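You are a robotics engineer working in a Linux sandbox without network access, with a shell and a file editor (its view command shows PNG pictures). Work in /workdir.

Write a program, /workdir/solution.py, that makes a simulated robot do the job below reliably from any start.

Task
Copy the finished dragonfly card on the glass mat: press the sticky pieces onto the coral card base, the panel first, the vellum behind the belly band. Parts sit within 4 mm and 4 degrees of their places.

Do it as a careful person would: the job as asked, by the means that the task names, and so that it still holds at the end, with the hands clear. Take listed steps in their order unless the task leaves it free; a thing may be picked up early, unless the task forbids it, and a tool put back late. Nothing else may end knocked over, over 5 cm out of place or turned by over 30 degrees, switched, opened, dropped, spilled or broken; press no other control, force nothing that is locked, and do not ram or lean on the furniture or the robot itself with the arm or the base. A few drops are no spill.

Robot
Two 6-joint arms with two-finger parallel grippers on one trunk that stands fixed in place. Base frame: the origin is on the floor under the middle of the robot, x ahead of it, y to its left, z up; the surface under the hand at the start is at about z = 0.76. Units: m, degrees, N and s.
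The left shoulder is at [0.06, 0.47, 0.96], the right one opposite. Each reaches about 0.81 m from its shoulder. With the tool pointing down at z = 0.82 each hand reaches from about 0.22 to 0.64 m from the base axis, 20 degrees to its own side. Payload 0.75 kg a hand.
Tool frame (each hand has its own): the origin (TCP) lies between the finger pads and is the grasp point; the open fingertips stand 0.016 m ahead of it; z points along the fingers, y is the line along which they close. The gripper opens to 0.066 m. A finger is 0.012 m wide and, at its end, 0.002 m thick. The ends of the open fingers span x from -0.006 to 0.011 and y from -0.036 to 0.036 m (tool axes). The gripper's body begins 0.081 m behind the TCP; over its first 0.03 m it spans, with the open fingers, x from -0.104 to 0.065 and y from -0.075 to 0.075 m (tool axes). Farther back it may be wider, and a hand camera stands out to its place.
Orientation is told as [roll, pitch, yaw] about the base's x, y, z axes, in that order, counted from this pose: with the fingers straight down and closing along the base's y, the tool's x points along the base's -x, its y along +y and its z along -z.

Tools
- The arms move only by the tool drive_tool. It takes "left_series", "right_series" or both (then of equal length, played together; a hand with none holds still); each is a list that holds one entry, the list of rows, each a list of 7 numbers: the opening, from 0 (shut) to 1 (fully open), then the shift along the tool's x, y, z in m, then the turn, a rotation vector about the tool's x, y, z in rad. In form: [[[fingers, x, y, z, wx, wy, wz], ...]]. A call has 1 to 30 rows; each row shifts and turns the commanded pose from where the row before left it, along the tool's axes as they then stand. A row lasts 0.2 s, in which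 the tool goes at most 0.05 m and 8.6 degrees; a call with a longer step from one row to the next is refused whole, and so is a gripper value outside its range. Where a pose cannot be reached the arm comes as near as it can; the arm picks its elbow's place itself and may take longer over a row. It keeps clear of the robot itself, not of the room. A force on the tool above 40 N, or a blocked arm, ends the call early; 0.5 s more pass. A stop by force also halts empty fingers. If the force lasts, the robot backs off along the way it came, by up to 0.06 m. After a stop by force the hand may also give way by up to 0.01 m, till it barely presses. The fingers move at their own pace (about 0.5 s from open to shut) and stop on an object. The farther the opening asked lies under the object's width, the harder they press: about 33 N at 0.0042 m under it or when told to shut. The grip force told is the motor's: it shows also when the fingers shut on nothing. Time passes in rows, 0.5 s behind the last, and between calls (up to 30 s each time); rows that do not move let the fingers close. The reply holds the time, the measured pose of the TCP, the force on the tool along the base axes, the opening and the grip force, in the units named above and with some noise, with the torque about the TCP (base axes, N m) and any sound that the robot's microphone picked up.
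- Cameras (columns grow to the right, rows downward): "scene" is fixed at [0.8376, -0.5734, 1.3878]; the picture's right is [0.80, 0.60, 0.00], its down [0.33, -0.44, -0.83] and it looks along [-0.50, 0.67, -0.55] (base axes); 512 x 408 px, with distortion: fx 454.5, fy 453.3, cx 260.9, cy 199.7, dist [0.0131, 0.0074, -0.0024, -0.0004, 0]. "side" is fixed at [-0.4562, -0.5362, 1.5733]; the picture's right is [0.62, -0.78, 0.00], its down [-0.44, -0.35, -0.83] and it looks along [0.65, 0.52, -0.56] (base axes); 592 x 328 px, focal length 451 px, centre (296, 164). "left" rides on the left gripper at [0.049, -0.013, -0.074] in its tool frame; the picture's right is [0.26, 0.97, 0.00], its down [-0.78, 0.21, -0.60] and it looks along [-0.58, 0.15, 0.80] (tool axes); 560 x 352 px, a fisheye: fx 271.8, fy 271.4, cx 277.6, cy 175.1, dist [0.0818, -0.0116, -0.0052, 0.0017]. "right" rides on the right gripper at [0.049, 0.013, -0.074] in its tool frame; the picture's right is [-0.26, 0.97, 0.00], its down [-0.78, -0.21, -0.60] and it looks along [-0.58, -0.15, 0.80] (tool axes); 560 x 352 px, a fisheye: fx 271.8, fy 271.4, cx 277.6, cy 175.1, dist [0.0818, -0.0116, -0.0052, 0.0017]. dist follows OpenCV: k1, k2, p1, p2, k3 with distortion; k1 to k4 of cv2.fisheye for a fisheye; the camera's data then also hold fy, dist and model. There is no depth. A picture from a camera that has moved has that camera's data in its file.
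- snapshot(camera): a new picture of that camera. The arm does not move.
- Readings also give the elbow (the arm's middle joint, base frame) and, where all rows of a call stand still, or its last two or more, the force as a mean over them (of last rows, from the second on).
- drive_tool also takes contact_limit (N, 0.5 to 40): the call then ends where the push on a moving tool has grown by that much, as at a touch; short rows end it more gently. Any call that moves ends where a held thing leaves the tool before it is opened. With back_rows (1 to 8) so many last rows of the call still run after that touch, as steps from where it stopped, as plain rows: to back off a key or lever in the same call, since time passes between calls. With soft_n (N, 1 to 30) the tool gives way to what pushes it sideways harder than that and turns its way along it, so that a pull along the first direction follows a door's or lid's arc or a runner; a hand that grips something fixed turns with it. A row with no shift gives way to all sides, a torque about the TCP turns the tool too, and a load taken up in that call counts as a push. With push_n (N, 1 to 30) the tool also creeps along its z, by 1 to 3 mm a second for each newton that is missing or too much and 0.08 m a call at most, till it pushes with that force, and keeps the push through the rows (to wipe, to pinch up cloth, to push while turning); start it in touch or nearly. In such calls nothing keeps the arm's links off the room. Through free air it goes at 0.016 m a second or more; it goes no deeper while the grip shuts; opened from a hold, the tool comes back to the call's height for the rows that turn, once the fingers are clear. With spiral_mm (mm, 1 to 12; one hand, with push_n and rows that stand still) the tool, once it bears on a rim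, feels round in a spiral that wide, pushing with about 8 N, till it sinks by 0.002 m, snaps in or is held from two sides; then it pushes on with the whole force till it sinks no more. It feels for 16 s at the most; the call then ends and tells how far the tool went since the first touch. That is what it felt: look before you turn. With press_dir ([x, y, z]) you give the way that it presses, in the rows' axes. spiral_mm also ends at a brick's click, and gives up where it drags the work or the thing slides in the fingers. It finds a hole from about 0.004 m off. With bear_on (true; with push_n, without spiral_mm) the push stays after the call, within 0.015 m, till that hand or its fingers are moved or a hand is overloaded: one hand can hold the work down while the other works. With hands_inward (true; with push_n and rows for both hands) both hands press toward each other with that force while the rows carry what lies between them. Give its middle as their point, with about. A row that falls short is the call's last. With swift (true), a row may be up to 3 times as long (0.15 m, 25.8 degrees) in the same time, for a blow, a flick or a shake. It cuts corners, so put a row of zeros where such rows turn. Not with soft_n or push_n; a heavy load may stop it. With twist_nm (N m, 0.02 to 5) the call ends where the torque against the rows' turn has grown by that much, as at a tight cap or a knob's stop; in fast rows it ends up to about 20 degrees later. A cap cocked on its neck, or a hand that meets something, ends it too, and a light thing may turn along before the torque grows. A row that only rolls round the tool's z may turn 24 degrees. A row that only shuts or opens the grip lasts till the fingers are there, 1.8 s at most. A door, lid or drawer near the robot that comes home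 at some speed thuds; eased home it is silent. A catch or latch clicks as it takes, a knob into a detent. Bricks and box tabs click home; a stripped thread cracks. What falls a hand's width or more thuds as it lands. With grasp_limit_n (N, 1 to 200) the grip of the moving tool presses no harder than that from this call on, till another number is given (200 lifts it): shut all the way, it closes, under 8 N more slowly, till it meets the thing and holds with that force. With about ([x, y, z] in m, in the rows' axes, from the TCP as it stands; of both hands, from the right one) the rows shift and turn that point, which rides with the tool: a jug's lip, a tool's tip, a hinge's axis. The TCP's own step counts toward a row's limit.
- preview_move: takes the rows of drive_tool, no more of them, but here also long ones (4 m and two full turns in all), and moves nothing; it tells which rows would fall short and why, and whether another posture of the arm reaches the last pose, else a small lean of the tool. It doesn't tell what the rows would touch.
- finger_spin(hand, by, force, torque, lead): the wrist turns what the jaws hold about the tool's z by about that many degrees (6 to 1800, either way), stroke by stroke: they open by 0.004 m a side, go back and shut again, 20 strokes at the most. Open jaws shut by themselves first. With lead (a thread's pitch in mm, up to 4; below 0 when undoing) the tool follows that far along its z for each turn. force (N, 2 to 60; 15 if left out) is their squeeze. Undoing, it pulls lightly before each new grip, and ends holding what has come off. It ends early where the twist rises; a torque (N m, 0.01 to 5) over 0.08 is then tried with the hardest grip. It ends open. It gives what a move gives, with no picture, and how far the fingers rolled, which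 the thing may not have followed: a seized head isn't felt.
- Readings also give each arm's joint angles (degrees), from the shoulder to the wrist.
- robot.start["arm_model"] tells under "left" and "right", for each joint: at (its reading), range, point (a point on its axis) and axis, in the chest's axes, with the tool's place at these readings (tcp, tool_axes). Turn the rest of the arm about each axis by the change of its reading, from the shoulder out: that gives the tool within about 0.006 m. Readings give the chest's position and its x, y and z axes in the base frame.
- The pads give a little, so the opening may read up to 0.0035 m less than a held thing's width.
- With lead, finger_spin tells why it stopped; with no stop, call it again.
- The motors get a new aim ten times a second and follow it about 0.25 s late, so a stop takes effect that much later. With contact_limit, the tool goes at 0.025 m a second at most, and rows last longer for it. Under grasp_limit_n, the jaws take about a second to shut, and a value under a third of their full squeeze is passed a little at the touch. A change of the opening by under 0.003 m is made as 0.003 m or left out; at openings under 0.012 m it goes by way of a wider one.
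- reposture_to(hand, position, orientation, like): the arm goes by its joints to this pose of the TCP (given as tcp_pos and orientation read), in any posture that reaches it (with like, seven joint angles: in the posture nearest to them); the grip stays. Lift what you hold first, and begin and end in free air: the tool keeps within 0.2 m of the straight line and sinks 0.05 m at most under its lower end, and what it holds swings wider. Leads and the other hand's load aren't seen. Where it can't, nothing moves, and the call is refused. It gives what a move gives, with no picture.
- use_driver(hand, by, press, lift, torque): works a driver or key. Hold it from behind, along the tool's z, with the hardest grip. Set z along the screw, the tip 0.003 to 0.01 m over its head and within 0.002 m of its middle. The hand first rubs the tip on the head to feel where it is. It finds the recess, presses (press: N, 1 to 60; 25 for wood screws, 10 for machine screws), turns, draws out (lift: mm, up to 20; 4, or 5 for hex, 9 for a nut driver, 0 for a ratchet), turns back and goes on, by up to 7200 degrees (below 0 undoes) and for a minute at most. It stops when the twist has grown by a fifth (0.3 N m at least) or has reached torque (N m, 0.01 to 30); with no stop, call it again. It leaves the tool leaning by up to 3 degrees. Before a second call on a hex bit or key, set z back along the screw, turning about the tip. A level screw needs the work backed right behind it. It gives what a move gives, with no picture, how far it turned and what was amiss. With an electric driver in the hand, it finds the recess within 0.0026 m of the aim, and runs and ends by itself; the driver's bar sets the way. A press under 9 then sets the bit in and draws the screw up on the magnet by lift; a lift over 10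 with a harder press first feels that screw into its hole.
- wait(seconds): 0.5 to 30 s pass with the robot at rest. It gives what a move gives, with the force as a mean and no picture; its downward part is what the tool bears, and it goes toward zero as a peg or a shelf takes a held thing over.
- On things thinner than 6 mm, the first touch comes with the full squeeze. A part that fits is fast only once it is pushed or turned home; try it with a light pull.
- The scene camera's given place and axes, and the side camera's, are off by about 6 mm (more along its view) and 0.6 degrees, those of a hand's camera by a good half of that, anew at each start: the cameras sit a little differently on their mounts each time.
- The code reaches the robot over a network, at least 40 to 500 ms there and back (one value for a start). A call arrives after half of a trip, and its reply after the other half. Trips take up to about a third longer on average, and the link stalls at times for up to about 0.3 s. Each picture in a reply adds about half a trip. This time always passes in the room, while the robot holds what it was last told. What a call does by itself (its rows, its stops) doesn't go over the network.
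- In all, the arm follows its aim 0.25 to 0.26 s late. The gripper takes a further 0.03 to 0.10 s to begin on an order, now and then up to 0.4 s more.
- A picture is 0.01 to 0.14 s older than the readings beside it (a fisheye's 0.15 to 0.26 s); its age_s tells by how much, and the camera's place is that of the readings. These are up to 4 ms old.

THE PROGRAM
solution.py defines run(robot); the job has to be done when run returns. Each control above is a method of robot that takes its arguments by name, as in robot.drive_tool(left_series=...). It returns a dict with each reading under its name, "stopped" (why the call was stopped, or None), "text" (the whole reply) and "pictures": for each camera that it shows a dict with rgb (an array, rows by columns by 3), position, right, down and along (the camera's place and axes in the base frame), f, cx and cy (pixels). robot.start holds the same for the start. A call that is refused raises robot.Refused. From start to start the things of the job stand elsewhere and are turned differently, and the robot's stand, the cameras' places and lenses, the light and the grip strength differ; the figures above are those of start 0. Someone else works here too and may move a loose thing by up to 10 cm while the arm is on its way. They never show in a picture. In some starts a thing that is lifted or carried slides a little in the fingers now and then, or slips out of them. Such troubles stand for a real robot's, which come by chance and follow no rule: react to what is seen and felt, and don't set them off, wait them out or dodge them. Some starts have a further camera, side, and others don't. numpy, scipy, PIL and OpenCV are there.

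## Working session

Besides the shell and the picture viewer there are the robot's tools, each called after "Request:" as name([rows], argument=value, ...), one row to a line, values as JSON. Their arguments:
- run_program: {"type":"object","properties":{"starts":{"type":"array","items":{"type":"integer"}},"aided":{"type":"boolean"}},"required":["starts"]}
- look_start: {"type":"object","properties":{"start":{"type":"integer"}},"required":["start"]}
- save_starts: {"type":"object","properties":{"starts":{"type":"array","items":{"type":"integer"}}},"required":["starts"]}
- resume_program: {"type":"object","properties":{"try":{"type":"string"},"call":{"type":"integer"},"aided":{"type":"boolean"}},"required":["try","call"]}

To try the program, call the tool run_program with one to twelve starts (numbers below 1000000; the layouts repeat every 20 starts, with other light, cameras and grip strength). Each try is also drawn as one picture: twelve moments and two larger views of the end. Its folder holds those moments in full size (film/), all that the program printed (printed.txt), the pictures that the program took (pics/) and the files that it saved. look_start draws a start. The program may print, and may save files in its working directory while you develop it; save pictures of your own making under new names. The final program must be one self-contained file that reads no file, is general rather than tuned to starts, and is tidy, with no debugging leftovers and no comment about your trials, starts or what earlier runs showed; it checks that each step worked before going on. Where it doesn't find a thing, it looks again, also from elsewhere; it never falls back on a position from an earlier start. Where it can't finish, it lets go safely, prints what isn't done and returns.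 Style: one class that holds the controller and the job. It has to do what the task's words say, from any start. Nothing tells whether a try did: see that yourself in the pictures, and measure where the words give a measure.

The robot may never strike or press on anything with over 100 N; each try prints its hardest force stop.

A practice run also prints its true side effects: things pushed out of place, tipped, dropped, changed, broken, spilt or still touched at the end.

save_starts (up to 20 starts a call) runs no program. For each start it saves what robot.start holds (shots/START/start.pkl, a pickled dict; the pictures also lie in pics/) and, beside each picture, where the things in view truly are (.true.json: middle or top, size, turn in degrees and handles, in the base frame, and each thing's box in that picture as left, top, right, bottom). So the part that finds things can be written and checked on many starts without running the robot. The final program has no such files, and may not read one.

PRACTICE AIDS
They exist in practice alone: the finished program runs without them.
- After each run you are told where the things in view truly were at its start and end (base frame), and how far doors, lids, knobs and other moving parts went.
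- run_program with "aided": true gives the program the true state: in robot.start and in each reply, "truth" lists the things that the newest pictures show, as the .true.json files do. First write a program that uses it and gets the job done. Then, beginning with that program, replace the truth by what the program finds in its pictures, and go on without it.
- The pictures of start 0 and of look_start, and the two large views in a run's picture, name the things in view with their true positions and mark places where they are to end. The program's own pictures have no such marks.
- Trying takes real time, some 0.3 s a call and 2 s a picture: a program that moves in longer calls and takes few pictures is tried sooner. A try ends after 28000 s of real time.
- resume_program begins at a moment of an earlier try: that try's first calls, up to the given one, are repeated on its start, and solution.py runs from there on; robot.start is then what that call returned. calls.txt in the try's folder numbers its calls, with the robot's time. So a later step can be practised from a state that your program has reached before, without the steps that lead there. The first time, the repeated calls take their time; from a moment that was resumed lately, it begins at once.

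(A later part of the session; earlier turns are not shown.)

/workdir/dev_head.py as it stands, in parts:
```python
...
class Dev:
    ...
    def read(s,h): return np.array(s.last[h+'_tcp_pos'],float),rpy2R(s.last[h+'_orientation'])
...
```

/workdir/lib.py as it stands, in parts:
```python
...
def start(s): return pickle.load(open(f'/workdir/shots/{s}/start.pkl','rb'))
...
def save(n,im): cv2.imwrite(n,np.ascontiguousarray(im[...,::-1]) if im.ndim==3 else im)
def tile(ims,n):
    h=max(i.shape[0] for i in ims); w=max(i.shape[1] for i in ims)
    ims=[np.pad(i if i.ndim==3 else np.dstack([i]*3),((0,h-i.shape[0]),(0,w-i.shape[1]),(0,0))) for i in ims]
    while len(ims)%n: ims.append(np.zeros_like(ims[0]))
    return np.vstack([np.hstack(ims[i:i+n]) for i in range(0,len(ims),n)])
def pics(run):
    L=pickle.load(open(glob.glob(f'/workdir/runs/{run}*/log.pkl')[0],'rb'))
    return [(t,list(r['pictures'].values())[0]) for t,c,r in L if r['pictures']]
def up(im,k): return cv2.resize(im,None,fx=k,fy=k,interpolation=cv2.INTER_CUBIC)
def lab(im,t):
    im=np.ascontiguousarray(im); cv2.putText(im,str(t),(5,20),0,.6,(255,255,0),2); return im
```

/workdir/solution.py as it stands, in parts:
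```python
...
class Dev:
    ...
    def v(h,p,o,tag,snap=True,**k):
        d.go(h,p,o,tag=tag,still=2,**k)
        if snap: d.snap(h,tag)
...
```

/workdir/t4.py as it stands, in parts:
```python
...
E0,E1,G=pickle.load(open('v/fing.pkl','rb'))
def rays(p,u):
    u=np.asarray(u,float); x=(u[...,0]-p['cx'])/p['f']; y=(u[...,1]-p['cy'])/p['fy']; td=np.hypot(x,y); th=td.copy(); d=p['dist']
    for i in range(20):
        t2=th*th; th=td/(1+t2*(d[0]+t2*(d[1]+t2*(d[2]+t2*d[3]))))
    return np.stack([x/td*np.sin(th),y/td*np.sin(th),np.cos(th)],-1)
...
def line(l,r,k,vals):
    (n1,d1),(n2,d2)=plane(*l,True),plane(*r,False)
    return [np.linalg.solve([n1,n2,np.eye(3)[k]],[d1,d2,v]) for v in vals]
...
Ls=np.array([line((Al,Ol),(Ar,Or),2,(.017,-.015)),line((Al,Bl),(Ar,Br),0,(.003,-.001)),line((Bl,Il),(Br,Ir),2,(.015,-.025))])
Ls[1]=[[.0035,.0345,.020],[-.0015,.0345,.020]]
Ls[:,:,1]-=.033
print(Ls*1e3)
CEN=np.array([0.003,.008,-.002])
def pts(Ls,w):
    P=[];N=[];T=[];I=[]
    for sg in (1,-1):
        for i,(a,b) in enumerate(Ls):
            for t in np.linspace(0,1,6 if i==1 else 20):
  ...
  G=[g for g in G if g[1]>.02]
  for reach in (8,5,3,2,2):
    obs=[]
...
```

```bash
cd /workdir; python3 - <<'E'
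s=open('t4.py').read()
s=s.replace("Ls[:,:,1]-=.033\n","""Ls[:,:,1]-=.033
def at(u,k,v):
    a=rays(p,u)@E1[:3,:3].T; return o+a*(v-o[k])/a[k]
Ls[0]=[at((379,93.6),2,.0145)-[0,.033,0],at((500,116),2,-.021)-[0,.033,0]]
Ls[1]=[[3.84e-3,0,15.5e-3],[-1.19e-3,0,15.1e-3]]
Ls[2]=[[-2.25e-3,0,13.55e-3],[-17.08e-3,4.17e-3,-27.41e-3]]
""").replace("for reach in (8,5,3,2,2)","for reach in (20,14,8,5,3,2,2)")
open('t4.py','w').write(s)
E
python3 t4.py
```

```text
[[[  7.78   1.87  14.5 ]
  [ 12.54  21.82 -21.  ]]

 [[  3.84   0.    15.5 ]
  [ -1.19   0.    15.1 ]]

 [[ -2.25   0.    13.55]
  [-17.08   4.17 -27.41]]]
256 0.11107063430487729 0.39195423058962287
252 0.14249764411409283 0.8106574557533937
205 0.08574434526084929 0.2898746909410861
242 0.0703889086315932 0.2429938453667667
236 0.06058737047085594 0.2168526261851022
218 0.05962063685353497 0.18955217326287627
216 0.05824730623284963 0.2245097189397589
[[  8.15   2.43  14.51  15.54  17.99 -21.86]
 [  3.84   0.    15.5   -1.19   0.    15.1 ]
 [ -1.84  -0.05  14.56 -16.5    4.02 -25.95]] [-3.88 -2.91  3.35 -1.36 -4.09  2.75]
[[ -1.97   0.2    2.41  -0.47  -0.13  -0.12  85.     0.06  48.06 -12.68 -74.01]
 [ -2.9   -2.93   3.53  -0.09  -0.17   0.2   85.     0.09  47.82  12.25 -73.98]
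 [ -1.41   0.72   0.53  -0.54  -0.04  -0.62  86.     0.07  48.21 -12.43 -73.7 ]
 [ -0.4    0.49  -0.48   0.03  -0.02   0.01  85.     0.06  48.29  13.17 -73.66]
 [  2.15   0.28   0.12   0.38   0.29  -0.38  79.     0.09  48.39 -12.39 -73.62]
 [ -4.79   7.38  -0.96   1.01   1.17   4.04  67.     0.13  47.73  12.62 -74.23]
 [  1.14  -2.05  -5.29  -0.34   0.07   0.02  86.     0.09  48.32 -12.28 -73.94]
 [ -1.74   1.45  -3.34  -0.24   0.21  -0.05  87.     0.06  48.    13.02 -74.11]
 [ -2.39   3.17  -1.95  -0.33   0.11  -0.04  84.     0.09  48.56 -13.61 -73.89]
 [ -5.12   1.13   2.33  -0.29  -0.29   0.25  86.     0.08  49.05  12.21 -73.94]]
[ -0.75  -1.58  -1.32  -0.29   0.    -0.19  84.     0.08  48.58 -12.48 -73.83]
[ -2.4    0.86  -0.72   0.06  -0.01   0.04  85.     0.07  48.12  13.19 -73.95]
[ -1.52   0.33  -1.06   0.01   0.11   0.51  82.03   0.08  48.43   0.24 -73.89]
[ 2.64  3.49  3.36  0.5   0.59  1.79  5.51  0.02  0.53 12.87  0.18]
```

View /workdir/v/a.png

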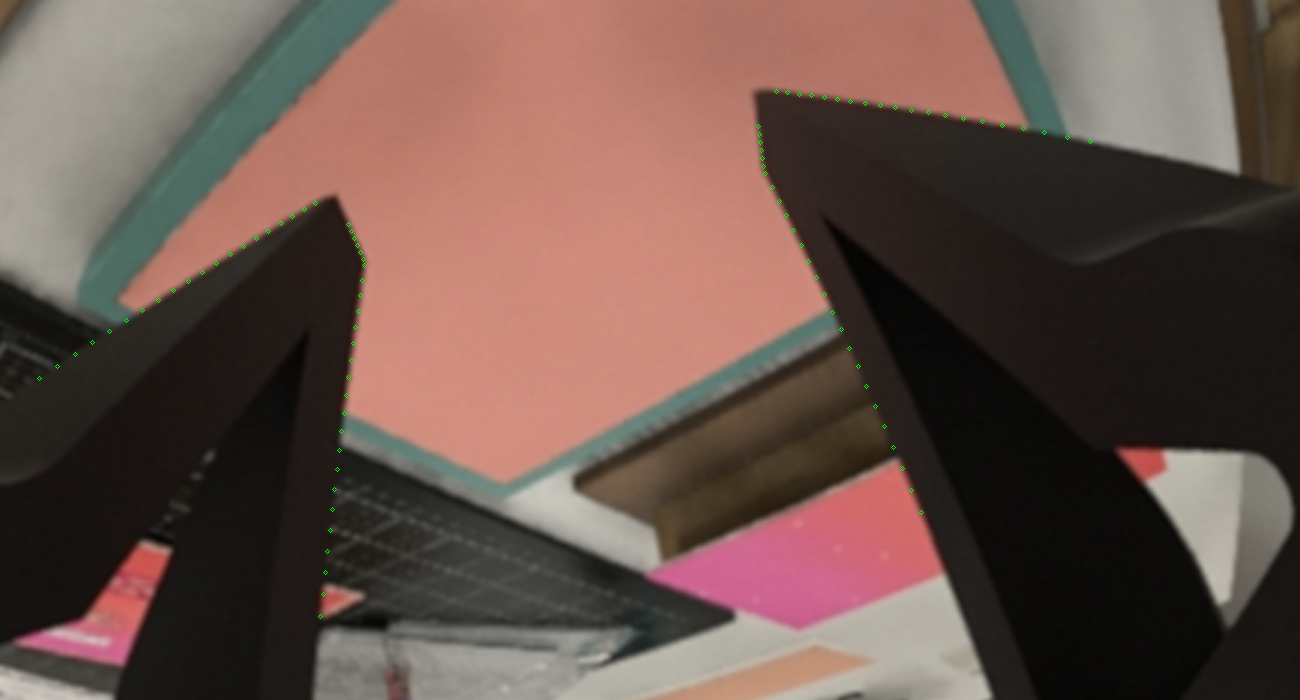

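```bash
cd /workdir; cat > m0.py <<'E'
import numpy as np, cv2, pickle, time
from scipy.spatial.transform import Rotation
inv=np.linalg.inv
JOINTS=[0,1,3,4,5,6]
DOWN=np.diag([-1.,1.,-1.])
np.set_printoptions(precision=2,suppress=True,linewidth=200)
def frame(R,p):
    T=np.eye(4);T[:3,:3]=R;T[:3,3]=p;return T
def rotm(v): return cv2.Rodrigues(np.asarray(v,float))[0]
def rotv(R): return Rotation.from_matrix(R).as_rotvec()
def rpy(o): return Rotation.from_euler('xyz',o,degrees=True).as_matrix()@DOWN
def pose(p,o): return frame(rpy(o),p)
class M:
    def __init__(s,robot):
        s.robot=robot; s.now=robot.start; s.arm={}; s.aim={}; s.grip={}; s.slack={}; s.log=[('start',None,robot.start)]; s.moves=[]
        for h in ('left','right'):
            m=robot.start['arm_model'][h]; c=np.array(robot.start['chest position']); ax=np.array(m['axis'])[JOINTS]
            s.arm[h]=dict(at=np.radians(m['at'])[JOINTS],range=np.radians(m['range'])[JOINTS],point=np.array(m['point'])[JOINTS]+c,
                axis=ax/np.linalg.norm(ax,axis=1)[:,None],tool=frame(Rotation.from_matrix(np.array(m['tool_axes']).T).as_matrix(),m['tcp']+c))
            s.aim[h]=s.read(h); s.grip[h]=1.
            s.slack[h]=np.radians([[-.2,-1.5,0,-.6,-.6,-.5],[.2,.5,.7,.6,-.1,.5]])
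    def read(s,h): return pose(s.now[h+'_tcp_pos'],s.now[h+'_orientation'])
    def fk(s,h,q):
        a=s.arm[h];T=np.eye(4);P=[];A=[]
        for pt,ax,d in zip(a['point'],a['axis'],q-a['at']):
            P.append(T[:3,:3]@pt+T[:3,3]);A.append(T[:3,:3]@ax);R=rotm(ax*d);T=T@frame(R,pt-R@pt)
        T=T@a['tool']
        return T,np.hstack([np.cross(A,T[:3,3]-np.array(P)),A]).T
    def ik(s,h,T,q):
        lim=s.arm[h]['range']
        for i in range(40):
            F,J=s.fk(h,q); e=np.r_[T[:3,3]-F[:3,3],rotv(T[:3,:3]@F[:3,:3].T)]
            if np.abs(e).max()<1e-5: return q
            dq=np.linalg.solve(J.T@J+1e-6*np.eye(6),J.T@e); q=np.clip(q+dq*min(1,.3/np.abs(dq).max()),lim[:,0],lim[:,1])
        return None
    def joints(s,h):
        q=np.radians(s.now[h+'_joint angles'])[JOINTS]; F,J=s.fk(h,q); T=s.read(h)
        w=np.repeat([1/.0001,1/.0006],3); e=np.r_[T[:3,3]-F[:3,3],rotv(T[:3,:3]@F[:3,:3].T)]
        return q+np.linalg.lstsq(np.vstack([J*w[:,None],np.eye(6)/.0007]),np.r_[e*w,np.zeros(6)],rcond=None)[0]
    def send(s,h,aims,tag='',**kw):
        rows=[]
        for T in aims:
            D=inv(s.aim[h])@T; n=int(max(1,np.ceil(np.linalg.norm(D[:3,3])/.048),np.ceil(np.linalg.norm(rotv(D[:3,:3]))/.145))); w=rotv(D[:3,:3])/n
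            rows+=[[s.grip[h],*map(float,rotm(w*i).T@D[:3,3]/n),*map(float,w)] for i in range(n)]
            s.aim[h]=T
        for i in range(0,len(rows),30):
            s.now=s.robot.drive_tool(**{h+'_series':[rows[i:i+30]]},**kw)
            s.log.append((tag,{k:v.copy() for k,v in s.aim.items()},s.now))
            if s.now['stopped']: print('STOPPED',s.now['stopped']); break
    def move(s,h,T,step=.025,tag='',**kw):
        q=q0=s.joints(h); A=s.fk(h,q)[0]; w=rotv(A[:3,:3].T@T[:3,:3]); d=T[:3,3]-A[:3,3]
        n=int(max(1,np.ceil(np.linalg.norm(d)/step),np.ceil(np.linalg.norm(w)/(step*4.4))))
        qa=s.ik(h,s.aim[h],q); off=qa-q; aims=[]; way=np.zeros(6); run=np.zeros(6); lo,hi=s.slack[h]; mark=q
        for i in range(1,n+1):
            qn=s.ik(h,frame(A[:3,:3]@rotm(w*i/n),A[:3,3]+d*i/n),q)
            assert qn is not None,'unreachable'
            go=np.abs(qn-mark)>np.radians([.03,.03,.05,.15,.08,.2]); sg=np.sign(qn-mark)
            run=np.where(go,np.where(sg==way,run,0)+np.abs(qn-mark),run); way=np.where(go,sg,way); mark=np.where(go,qn,mark)
            off=np.where(way>0,hi,np.where(way<0,lo,(lo+hi)/2))
            aims.append(s.fk(h,qn+off)[0]); q=qn
        s.send(h,aims+aims[-1:],tag,**kw)
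        got=s.joints(h); seen=q+off-got
        s.moves.append((h,q0,q,got,off,way,run))
        stuck=(got-q0)*way<np.minimum(run/3,np.radians(.06))
        seen=seen+np.where(stuck&(n<3),way*np.radians(.08),0)
        s.slack[h]=np.array([np.where(way<0,seen,np.minimum(lo,seen-.003)),np.where(way>0,seen,np.maximum(hi,seen+.003))])
        R=s.read(h); return np.r_[(R[:3,3]-T[:3,3])*1e3,np.degrees(rotv(R[:3,:3]@T[:3,:3].T))]
    def snap(s,c,tag=''):
        r=s.robot.snapshot(camera=c); s.log.append((tag,None,r)); return r['pictures'][c]
    def dump(s): pickle.dump(s.log,open('log.pkl','wb')); pickle.dump(s.moves,open('moves.pkl','wb'))
E
cat > e5.py <<'E'
def run(robot):
    m=M(robot)
    try:
        h='left'
        m.move(h,pose([.45,.25,.95],[0,15,-90])); m.move(h,pose([.62,.17,.9],[0,35,-180]))
        for i,(x,y,z) in enumerate([(.60,.15,.88),(.62,.18,.81),(.64,.18,.80),(.62,.12,.81),(.67,.12,.805),(.69,.12,.805),(.69,.18,.805),(.66,.15,.83),(.58,.15,.82)]):
            m.move(h,pose([x,y,z],[0,38,-180])); m.snap(h,'model%d'%i)
        m.move(h,pose([.45,.30,.95],[0,15,-90])); m.move(h,pose([.33,.36,1.0],[0,0,0]))
        h='right'; rng=np.random.default_rng(1)
        m.move(h,pose([.36,-.13,.90],[0,30,-90]))
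        for base,o in (([.30,-.13,.83],[0,30,-90]),([.34,.09,.83],[0,30,-90]),([.43,.12,.83],[0,36,-120]),([.45,-.3,.83],[0,30,-90])):
            for k in range(3):
                T=pose(np.array(base)+rng.uniform(-.004,.004,3)-[0,0,.012*(k==2)],o)
                print(' | '.join(str(m.move(h,T)[:3].round(1)) for j in range(4)),np.degrees(m.slack[h][:,:3]).ravel())
    finally: m.dump()
E
cat m0.py e5.py > solution.py
```

```text
(no output)
```

Request:
run_program(starts=[0], aided=true)

```text
start 0: the program crashed; ended at 18 s after 10 calls; force stops 0; side effects: none; picture: runs/007_start0/film.png
truly, at the start (base frame, m): embossed coral panel middle [0.377, 0.284, 0.799], turned -90.0 degrees; vellum strip middle [0.296, -0.127, 0.782], turned -95.0 degrees; pearled belly band middle [0.351, -0.132, 0.783], turned -95.0 degrees; sentiment label middle [0.401, -0.192, 0.783], turned -95.0 degrees; die-cut butterfly middle [0.312, -0.227, 0.784], turned -95.0 degrees; small dragonfly middle [0.45, -0.194, 0.784], turned -95.0 degrees; large dragonfly middle [0.432, -0.088, 0.784], turned -95.0 degrees; topper board middle [0.371, -0.134, 0.771], turned -95.0 degrees; coral card base middle [0.385, 0.1, 0.777], turned -90.0 degrees; card platform middle [0.385, 0.1, 0.769], turned -90.0 degrees; yellow blending tool middle [0.56, -0.255, 0.796], turned -90.0 degrees; pink dye pad lid middle [0.586, -0.105, 0.778], turned -67.0 degrees; pink dye ink pad middle [0.586, -0.105, 0.773], turned -67.0 degrees; coral dye pad lid middle [0.602, -0.143, 0.778], turned -67.0 degrees; panel board middle [0.377, 0.284, 0.779], turned -90.0 degrees; coral dye ink pad middle [0.602, -0.143, 0.773], turned -67.0 degrees
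truly, at the end (base frame, m): embossed coral panel middle [0.377, 0.284, 0.799], turned -90.0 degrees; vellum strip middle [0.296, -0.127, 0.782], turned -95.0 degrees; pearled belly band middle [0.351, -0.132, 0.783], turned -95.0 degrees; sentiment label middle [0.401, -0.192, 0.783], turned -95.0 degrees; die-cut butterfly middle [0.312, -0.227, 0.784], turned -95.0 degrees; small dragonfly middle [0.45, -0.194, 0.784], turned -95.0 degrees; large dragonfly middle [0.432, -0.088, 0.784], turned -95.0 degrees; dragonfly greeting card front middle [0.699, 0.149, 0.771], turned to -0.0 degrees (shut 0.0, open 178.0); dragonfly greeting card middle [0.699, 0.148, 0.769], turned -86.0 degrees; glass craft mat middle [0.696, 0.097, 0.763], turned -91.0 degrees; orange card flap middle [0.634, 0.026, 0.768], turned to -0.0 degrees (shut 0.0, open 178.0); orange greeting card middle [0.676, 0.012, 0.767], turned -112.0 degrees; pale pink greeting card front middle [0.746, 0.043, 0.771], turned to -0.0 degrees (shut 0.0, open 178.0); pale pink greeting card middle [0.746, 0.043, 0.77], turned -105.0 degrees; flower folder flap middle [0.694, 0.304, 0.774], turned to -0.0 degrees (shut 0.0, open 178.0); flower embossing folder middle [0.694, 0.304, 0.772], turned -69.0 degrees
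truly, parts that move: leaf folder flap turns from 0 (shut) to 178 (open) degrees: -0 at the start, -0 to -0 on the way, -0 at the end; flower folder flap turns from 0 (shut) to 178 (open) degrees: -0 at the start, -0 to -0 on the way, -0 at the end; dragonfly greeting card front turns from 0 (shut) to 178 (open) degrees: -0 at the start, -0 to -0 on the way, -0 at the end; orange card flap turns from 0 (shut) to 178 (open) degrees: -0 at the start, -0 to -0 on the way, -0 at the end; pale pink greeting card front turns from 0 (shut) to 178 (open) degrees: -0 at the start, -0 to -0 on the way, -0 at the end
Traceback (most recent call last):
  File "solution.py", line 77, in run
    m.move(h,pose([x,y,z],[0,38,-180])); m.snap(h,'model%d'%i)
    ~~~~~~^^^^^^^^^^^^^^^^^^^^^^^^^^^^^
  File "solution.py", line 56, in move
    assert qn is not None,'unreachable'
           ^^^^^^^^^^^^^^
AssertionError: unreachable
```

```bash
cd /workdir; python3 - <<'E'
s=open('e5.py').read()
s=s.replace("[(.60,.15,.88),(.62,.18,.81),(.64,.18,.80),(.62,.12,.81),(.67,.12,.805),(.69,.12,.805),(.69,.18,.805),(.66,.15,.83),(.58,.15,.82)]","[(.62,.18,.815),(.64,.18,.81),(.62,.12,.815),(.66,.12,.815),(.69,.13,.815),(.70,.18,.815),(.66,.15,.84),(.58,.15,.83)]").replace("pose([x,y,z],[0,38,-180])","pose([x,y,z],[0,40,-195])")
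open('e5.py','w').write(s)
exec(open('m0.py').read())
class R: start=pickle.load(open('shots/0/start.pkl','rb'))
m=M(R); q=m.joints('left')
for p,o in [([.45,.25,.95],[0,15,-90]),([.62,.17,.9],[0,35,-180])]+[(p,[0,40,-195]) for p in [(.62,.18,.815),(.64,.18,.81),(.62,.12,.815),(.66,.12,.815),(.69,.13,.815),(.70,.18,.815),(.66,.15,.84),(.58,.15,.83)]]:
    r=m.ik('left',pose(p,o),q); print(p,None if r is None else np.degrees(r)); q=q if r is None else r
E
cat m0.py e5.py > solution.py
```

```text
[0.45, 0.25, 0.95] [ 34.88  25.26  76.88 -12.31  86.68 -53.5 ]
[0.62, 0.17, 0.9] [  33.96   42.59   62.3   -25.62   47.89 -133.35]
(0.62, 0.18, 0.815) [  30.49   44.86   78.02  -29.28   20.57 -140.37]
(0.64, 0.18, 0.81) [  29.38   48.49   71.82  -24.76   22.43 -145.85]
(0.62, 0.12, 0.815) [  36.     51.     65.67  -29.08   28.32 -137.58]
(0.66, 0.12, 0.815) [  33.64   58.82   49.95  -21.25   34.57 -147.81]
(0.69, 0.13, 0.815) [  31.22   65.66   36.18  -16.1    40.4  -155.09]
(0.7, 0.18, 0.815) [  26.45   60.17   47.24  -13.26   33.84 -160.16]
(0.66, 0.15, 0.84) [  31.06   52.33   57.82  -19.39   32.43 -151.07]
(0.58, 0.15, 0.83) [  35.91   40.36   83.52  -37.38   22.23 -128.48]
```

Request:
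run_program(starts=[0], aided=true)

```text
start 0: the program crashed; ended at 77 s after 45 calls; force stops 0; side effects: none; picture: runs/008_start0/film.png
truly, at the start (base frame, m): embossed coral panel middle [0.377, 0.284, 0.799], turned -90.0 degrees; vellum strip middle [0.296, -0.127, 0.782], turned -95.0 degrees; pearled belly band middle [0.351, -0.132, 0.783], turned -95.0 degrees; sentiment label middle [0.401, -0.192, 0.783], turned -95.0 degrees; die-cut butterfly middle [0.312, -0.227, 0.784], turned -95.0 degrees; small dragonfly middle [0.45, -0.194, 0.784], turned -95.0 degrees; large dragonfly middle [0.432, -0.088, 0.784], turned -95.0 degrees; topper board middle [0.371, -0.134, 0.771], turned -95.0 degrees; coral card base middle [0.385, 0.1, 0.777], turned -90.0 degrees; card platform middle [0.385, 0.1, 0.769], turned -90.0 degrees; yellow blending tool middle [0.56, -0.255, 0.796], turned -90.0 degrees; pink dye pad lid middle [0.586, -0.105, 0.778], turned -67.0 degrees; pink dye ink pad middle [0.586, -0.105, 0.773], turned -67.0 degrees; coral dye pad lid middle [0.602, -0.143, 0.778], turned -67.0 degrees; panel board middle [0.377, 0.284, 0.779], turned -90.0 degrees; coral dye ink pad middle [0.602, -0.143, 0.773], turned -67.0 degrees
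truly, at the end (base frame, m): embossed coral panel middle [0.377, 0.284, 0.799], turned -90.0 degrees; vellum strip middle [0.296, -0.127, 0.782], turned -95.0 degrees; pearled belly band middle [0.351, -0.132, 0.783], turned -95.0 degrees; sentiment label middle [0.401, -0.192, 0.783], turned -95.0 degrees; die-cut butterfly middle [0.312, -0.227, 0.784], turned -95.0 degrees; small dragonfly middle [0.45, -0.194, 0.784], turned -95.0 degrees; large dragonfly middle [0.432, -0.088, 0.784], turned -95.0 degrees; coral card base middle [0.385, 0.1, 0.777], turned -90.0 degrees; card platform middle [0.385, 0.1, 0.769], turned -90.0 degrees; panel board middle [0.377, 0.284, 0.779], turned -90.0 degrees; topper board middle [0.371, -0.134, 0.771], turned -95.0 degrees; orange card flap middle [0.634, 0.026, 0.768], turned to -0.0 degrees (shut 0.0, open 178.0); pink dye pad lid middle [0.586, -0.105, 0.778], turned -67.0 degrees; pink dye ink pad middle [0.586, -0.105, 0.773], turned -67.0 degrees; orange greeting card middle [0.676, 0.012, 0.767], turned -112.0 degrees; coral dye pad lid middle [0.602, -0.143, 0.778], turned -67.0 degrees
truly, parts that move: leaf folder flap turns from 0 (shut) to 178 (open) degrees: -0 at the start, -0 to -0 on the way, -0 at the end; flower folder flap turns from 0 (shut) to 178 (open) degrees: -0 at the start, -0 to -0 on the way, -0 at the end; dragonfly greeting card front turns from 0 (shut) to 178 (open) degrees: -0 at the start, -0 to -0 on the way, -0 at the end; orange card flap turns from 0 (shut) to 178 (open) degrees: -0 at the start, -0 to -0 on the way, -0 at the end; pale pink greeting card front turns from 0 (shut) to 178 (open) degrees: -0 at the start, -0 to -0 on the way, -0 at the end
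[0.2 0.5 0.6] | [-0.2 -0.6 -1.2] | [-0.1 -0.5  0.8] | [-1.3  1.1  0.5] [-0.17 -1.34 -0.19  0.    0.91  0.22]
[1.  1.7 2.5] | [ 0.   0.4 -0.6] | [-1.  -0.8 -0.9] | [ 0.4 -0.3  0.4] [-0.37 -1.14 -0.05  0.07  0.88  0.49]
[-0.3  1.8  1. ] | [ 0.2  0.9 -0.6] | [-0.  -2.9 -1.8] | [-0.4  0.   0.1] [-0.23 -1.2  -0.05 -0.06  0.8   0.52]
[ 0.1  0.6 -3.3] | [-0.3  1.1 -2.8] | [-0.  -2.5 -6.2] | [ 1.8 -0.7 -0.9] [-0.24 -2.45  0.39  0.03  0.36  0.77]
[-0.4 -0.3 -1.3] | [0.6 0.8 3.4] | [ 1.2 -0.2  1. ] | [ 0.3 -0.8 -0. ] [-0.13 -2.09  0.13  0.17  0.29  0.77]
[-1.2 -0.4 -1.5] | [-0.6 -1.7 -2. ] | [-0.3 -0.1 -0.6] | [-1.   1.2  1.4] [-0.3  -2.09 -0.27  0.04  0.47  0.36]
Traceback (most recent call last):
  File "solution.py", line 84, in run
    print(' | '.join(str(m.move(h,T)[:3].round(1)) for j in range(4)),np.degrees(m.slack[h][:,:3]).ravel())
          ~~~~~~~~~~^^^^^^^^^^^^^^^^^^^^^^^^^^^^^^^^^^^^^^^^^^^^^^^^^
  File "solution.py", line 84, in <genexpr>
    print(' | '.join(str(m.move(h,T)[:3].round(1)) for j in range(4)),np.degrees(m.slack[h][:,:3]).ravel())
                         ~~~~~~^^^^^
  File "solution.py", line 56, in move
    assert qn is not None,'unreachable'
           ^^^^^^^^^^^^^^
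AssertionError: unreachable
```

```bash
cd /workdir; python3 -c "
from lib import *
np.set_printoptions(precision=2,suppress=True,linewidth=220)
M=pickle.load(open('runs/008_start0/moves.pkl','rb'))
for h,q0,q,got,off,way,run in M[13:]:
    D=np.degrees
    print(' | '.join('%5.2f %5.2f %5.2f %5.2f'%(D(q-q0)[j],D(off)[j],D(got-q0)[j],D(q+off-got)[j]) for j in (0,1,2,3,4)))
P=pics('008')[1:]
save('v/a.png',tile([lab(up(p['rgb'],1.1),t) for t,p in P[:6]],3))
"
```

```text
 6.93  0.20  7.08  0.05 |  3.46  0.81  3.33  0.94 | 13.01  0.26 13.06  0.22 | 14.55 -0.15 14.40  0.01 | -15.53 -0.40 -15.84 -0.09
-0.15 -0.13 -0.19 -0.09 |  0.13  0.94  0.26  0.81 | -0.04  0.11  0.03  0.04 |  0.16  0.01  0.23 -0.07 |  0.31  0.09  0.25  0.15
 0.04  0.08 -0.10  0.22 | -0.13 -1.50 -0.28 -1.34 | -0.07 -0.13 -0.00 -0.20 | -0.07 -0.33  0.08 -0.48 |  0.06  0.03  0.28 -0.19
 0.14  0.30  0.43  0.00 |  0.16  0.81  0.06  0.91 | -0.07 -0.28 -0.15 -0.19 | -0.15 -0.66 -0.72 -0.09 | -0.22 -0.36 -0.16 -0.42
-1.32 -0.17 -1.33 -0.15 | -0.39 -1.34 -0.54 -1.20 |  0.29  0.22 -0.03  0.54 |  0.18  0.08  0.20  0.06 |  0.64  0.15  0.90 -0.11
 0.02 -0.06 -0.02 -0.03 |  0.14  0.91  0.36  0.70 |  0.32  0.62  0.10  0.83 | -0.02 -0.02 -0.08  0.04 | -0.26 -0.42 -0.01 -0.67
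 0.03  0.14  0.11  0.07 | -0.21 -1.20 -0.27 -1.14 |  0.22  0.83  0.56  0.49 |  0.06  0.04  0.40 -0.30 | -0.25 -0.75 -0.55 -0.45
-0.07 -0.20  0.01 -0.29 |  0.06  0.70 -0.04  0.80 | -0.35 -0.19 -0.49 -0.05 | -0.34 -0.47 -1.43  0.62 |  0.30 -0.11  0.32 -0.13
 0.12  0.07  0.30 -0.12 |  1.78  0.88  1.71  0.95 |  0.45  0.49  0.41  0.52 |  4.11  0.80  4.63  0.27 | -1.35 -0.45 -1.49 -0.31
-0.18 -0.37 -0.13 -0.42 |  0.07  0.95  0.23  0.80 |  0.03  0.24  0.04  0.23 | -0.53  0.10  0.20 -0.63 |  0.14 -0.13 -0.08  0.09
-0.06 -0.42 -0.28 -0.19 | -0.16 -1.14 -0.06 -1.24 | -0.01  0.24  0.02  0.21 | -0.73 -0.71 -1.92  0.48 |  0.22  0.17  0.52 -0.13
 0.23 -0.02  0.27 -0.06 | -0.10 -1.24 -0.13 -1.20 | -0.03  0.24 -0.02  0.22 |  1.19  0.65  1.02  0.81 | -0.31 -0.31 -0.25 -0.37
14.48 -0.06 14.55 -0.13 | 28.82  0.80 29.26  0.36 | -57.33 -0.05 -57.56  0.19 | -30.76  0.48 -30.93  0.64 | 16.55 -0.13 16.43 -0.02
-0.06 -0.30 -0.02 -0.34 | -0.44 -1.20  0.04 -1.68 |  0.24  0.52 -0.15  0.90 |  0.17  0.82  0.29  0.69 |  0.12 -0.02  0.18 -0.07
-0.04 -0.42 -0.22 -0.24 | -0.48 -1.76 -0.04 -2.20 |  0.38  0.98  0.60  0.77 | -0.13  0.61  0.10  0.38 | -0.06 -0.22  0.09 -0.36
 0.18 -0.07  0.08  0.03 | -0.44 -2.28 -0.27 -2.45 | -0.22  0.19 -0.43  0.39 | -0.22  0.21 -0.62  0.61 | -0.14 -0.54 -0.06 -0.62
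-0.11 -0.24 -0.09 -0.25 |  0.32  0.36  0.42  0.27 | -0.35  0.39 -0.29  0.33 |  0.48  0.78  0.52  0.74 |  0.06 -0.34  0.03 -0.32
-0.01 -0.11  0.02 -0.15 | -0.09 -2.45 -0.46 -2.09 | -0.06  0.33  0.07  0.20 | -0.04  0.66 -0.10  0.72 |  0.03 -0.34 -0.24 -0.07
-0.03 -0.32 -0.22 -0.13 |  0.36  0.27  0.25  0.38 | -0.13  0.12 -0.00 -0.01 |  0.06  0.72  0.53  0.25 |  0.27  0.10  0.12  0.26
 0.19  0.04  0.06  0.17 |  0.11  0.38  0.19  0.29 | -0.13 -0.09 -0.35  0.13 | -0.47  0.08 -0.35 -0.04 |  0.16  0.26  0.65 -0.23
-0.25 -0.13 -0.19 -0.20 |  0.12  0.29  0.07  0.34 |  2.16  0.77  2.57  0.36 |  0.99  0.89  1.20  0.68 | -2.33 -0.62 -2.66 -0.29
-0.07 -0.20 -0.13 -0.13 |  0.05  0.34 -0.00  0.39 | -0.41  0.13  0.06 -0.34 | -0.21 -0.04  0.04 -0.29 |  0.33 -0.11  0.17  0.04
 0.07  0.17  0.19  0.04 |  0.05  0.47  0.04  0.47 | -0.47 -0.42 -0.40 -0.49 | -0.25 -0.37 -0.71  0.10 |  0.16  0.04  0.04  0.16
-0.12 -0.13 -0.03 -0.22 |  0.00 -0.81 -0.01 -0.79 | -0.07 -0.49 -0.28 -0.27 |  0.46  0.68  0.60  0.54 |  0.11  0.24  0.31  0.04
```

View /workdir/v/a.png

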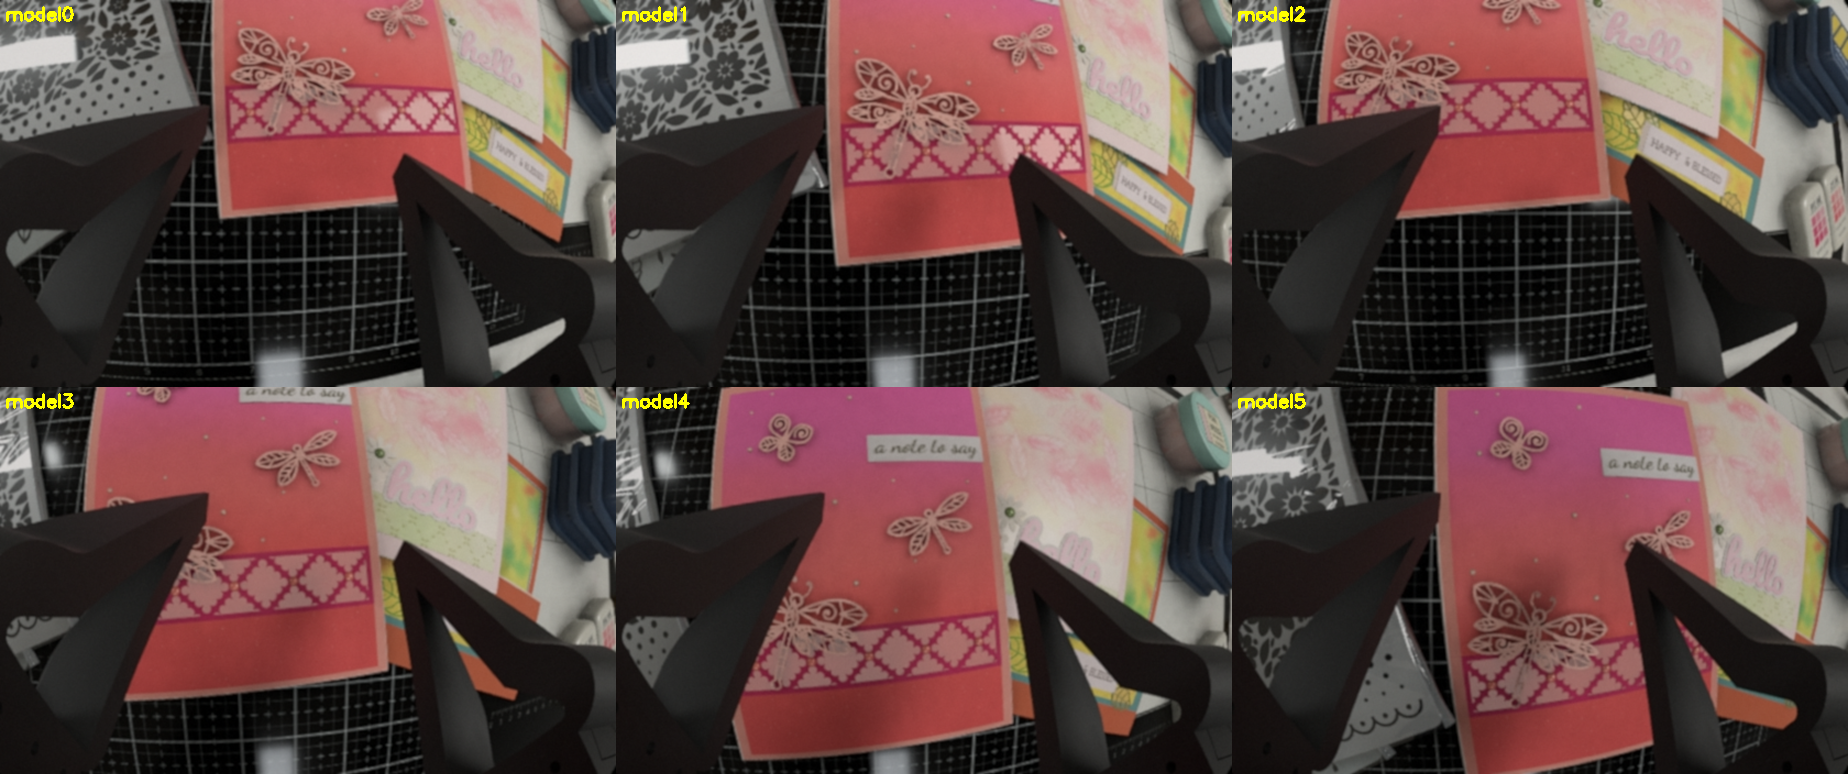

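```bash
cd /workdir; cat > e6.py <<'E'
def run(robot):
    m=M(robot); out=[]
    try:
        m.move('left',pose([.33,.36,1.0],[0,0,0]))
        h='right'
        m.move(h,pose([.36,-.13,.90],[0,30,-90]))
        m.move(h,pose([.34,.06,.86],[0,30,-90]))
        q0=m.joints(h); base=m.ik(h,m.aim[h],q0)
        def do(tag,qs):
            m.send(h,[m.fk(h,q)[0] for q in qs]); out.append((tag,qs[-1]-q0,m.joints(h)-q0,m.now['time_s']))
        for i in range(8): do('hold',[base]*2)
        amp=np.radians([.8,2.,1.5,1.5,1.2,1.5])
        c=q0+np.radians([0,-.7,.3,0,-.3,0])
        tri=lambda t:2*abs(2*((t-.25)%1)-1)-1
        for i in range(60): do('stair',[c+amp*tri(i/np.array([30,40,24,20,26,22]))]*2)
        for i in range(6): do('hold',[c+amp*tri(59/np.array([30,40,24,20,26,22]))]*2)
        cur=out[-1][1]+q0
        for n in (1,6):
            for i in range(12):
                nx=c+np.radians([.4,1.7,.8,1.,.6,.9])*(-1)**i
                do('jump%d'%n,[cur+(nx-cur)*k/n for k in range(1,n+1)]+[nx]); cur=nx
    finally: pickle.dump(out,open('st.pkl','wb'))
E
cat m0.py e6.py > solution.py
```

```text
(no output)
```

Request:
run_program(starts=[0], aided=true)

```text
start 0: the program ran to its end; ended at 161 s after 101 calls; force stops 0; side effects: none; picture: runs/009_start0/film.png
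truly, at the start (base frame, m): embossed coral panel middle [0.377, 0.284, 0.799], turned -90.0 degrees; vellum strip middle [0.296, -0.127, 0.782], turned -95.0 degrees; pearled belly band middle [0.351, -0.132, 0.783], turned -95.0 degrees; sentiment label middle [0.401, -0.192, 0.783], turned -95.0 degrees; die-cut butterfly middle [0.312, -0.227, 0.784], turned -95.0 degrees; small dragonfly middle [0.45, -0.194, 0.784], turned -95.0 degrees; large dragonfly middle [0.432, -0.088, 0.784], turned -95.0 degrees; topper board middle [0.371, -0.134, 0.771], turned -95.0 degrees; coral card base middle [0.385, 0.1, 0.777], turned -90.0 degrees; card platform middle [0.385, 0.1, 0.769], turned -90.0 degrees; yellow blending tool middle [0.56, -0.255, 0.796], turned -90.0 degrees; pink dye pad lid middle [0.586, -0.105, 0.778], turned -67.0 degrees; pink dye ink pad middle [0.586, -0.105, 0.773], turned -67.0 degrees; coral dye pad lid middle [0.602, -0.143, 0.778], turned -67.0 degrees; panel board middle [0.377, 0.284, 0.779], turned -90.0 degrees; coral dye ink pad middle [0.602, -0.143, 0.773], turned -67.0 degrees
truly, at the end (base frame, m): embossed coral panel middle [0.377, 0.284, 0.799], turned -90.0 degrees; vellum strip middle [0.296, -0.127, 0.782], turned -95.0 degrees; pearled belly band middle [0.351, -0.132, 0.783], turned -95.0 degrees; sentiment label middle [0.401, -0.192, 0.783], turned -95.0 degrees; die-cut butterfly middle [0.312, -0.227, 0.784], turned -95.0 degrees; small dragonfly middle [0.45, -0.194, 0.784], turned -95.0 degrees; large dragonfly middle [0.432, -0.088, 0.784], turned -95.0 degrees; coral card base middle [0.385, 0.1, 0.777], turned -90.0 degrees; card platform middle [0.385, 0.1, 0.769], turned -90.0 degrees; topper board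 middle [0.371, -0.134, 0.771], turned -95.0 degrees; panel board middle [0.377, 0.284, 0.779], turned -90.0 degrees; pink dye pad lid middle [0.586, -0.105, 0.778], turned -67.0 degrees; orange card flap middle [0.634, 0.026, 0.768], turned to -0.0 degrees (shut 0.0, open 178.0); coral dye pad lid middle [0.602, -0.143, 0.778], turned -67.0 degrees; coral dye ink pad middle [0.602, -0.143, 0.773], turned -67.0 degrees; orange greeting card middle [0.676, 0.012, 0.767], turned -112.0 degrees
truly, parts that move: orange card flap turns from 0 (shut) to 178 (open) degrees: -0 at the start, -0 to -0 on the way, -0 at the end
```

```bash
cd /workdir; python3 -c "import matplotlib; print(matplotlib.__version__)"; cat >> lib.py <<'E'
def plot(series,w=900,h=260,lab_=''):
    im=np.full((h,w,3),255,np.uint8); al=np.concatenate([np.asarray(s,float) for s in series]); lo,hi=al.min(),al.max()+1e-9
    cols=[(200,0,0),(0,0,220),(0,150,0),(200,120,0),(150,0,150),(0,0,0)]
    st=10**np.floor(np.log10((hi-lo)/2)); st*=.5 if (hi-lo)/st<5 else 1
    for v in np.arange(np.ceil(lo/st)*st,hi,st):
        y=int(h-10-(v-lo)/(hi-lo)*(h-20)); cv2.line(im,(0,y),(w,y),(220,220,220)); cv2.putText(im,'%g'%round(v,6),(0,y),0,.35,(0,0,0))
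    for s,c in zip(series,cols):
        P=np.c_[np.linspace(30,w-5,len(s)),h-10-(np.asarray(s)-lo)/(hi-lo)*(h-20)].astype(np.int32)
        cv2.polylines(im,[P],False,c,1,cv2.LINE_AA)
        for p in P: cv2.circle(im,tuple(map(int,p)),2,c,-1)
    cv2.putText(im,lab_,(w//2,15),0,.5,(0,0,0)); return im
E
python3 -c "
from lib import *
O=pickle.load(open('runs/009_start0/st.pkl','rb'))
a=np.degrees([o[1] for o in O]);q=np.degrees([o[2] for o in O])
save('v/a.png',tile([plot([a[:,j],q[:,j],a[:,j]-q[:,j]],lab_='j%d'%j,h=330) for j in range(6)],2))
"
```

```text
Traceback (most recent call last):
  File "<string>", line 1, in <module>
    import matplotlib; print(matplotlib.__version__)
    ^^^^^^^^^^^^^^^^^
ModuleNotFoundError: No module named 'matplotlib'
```

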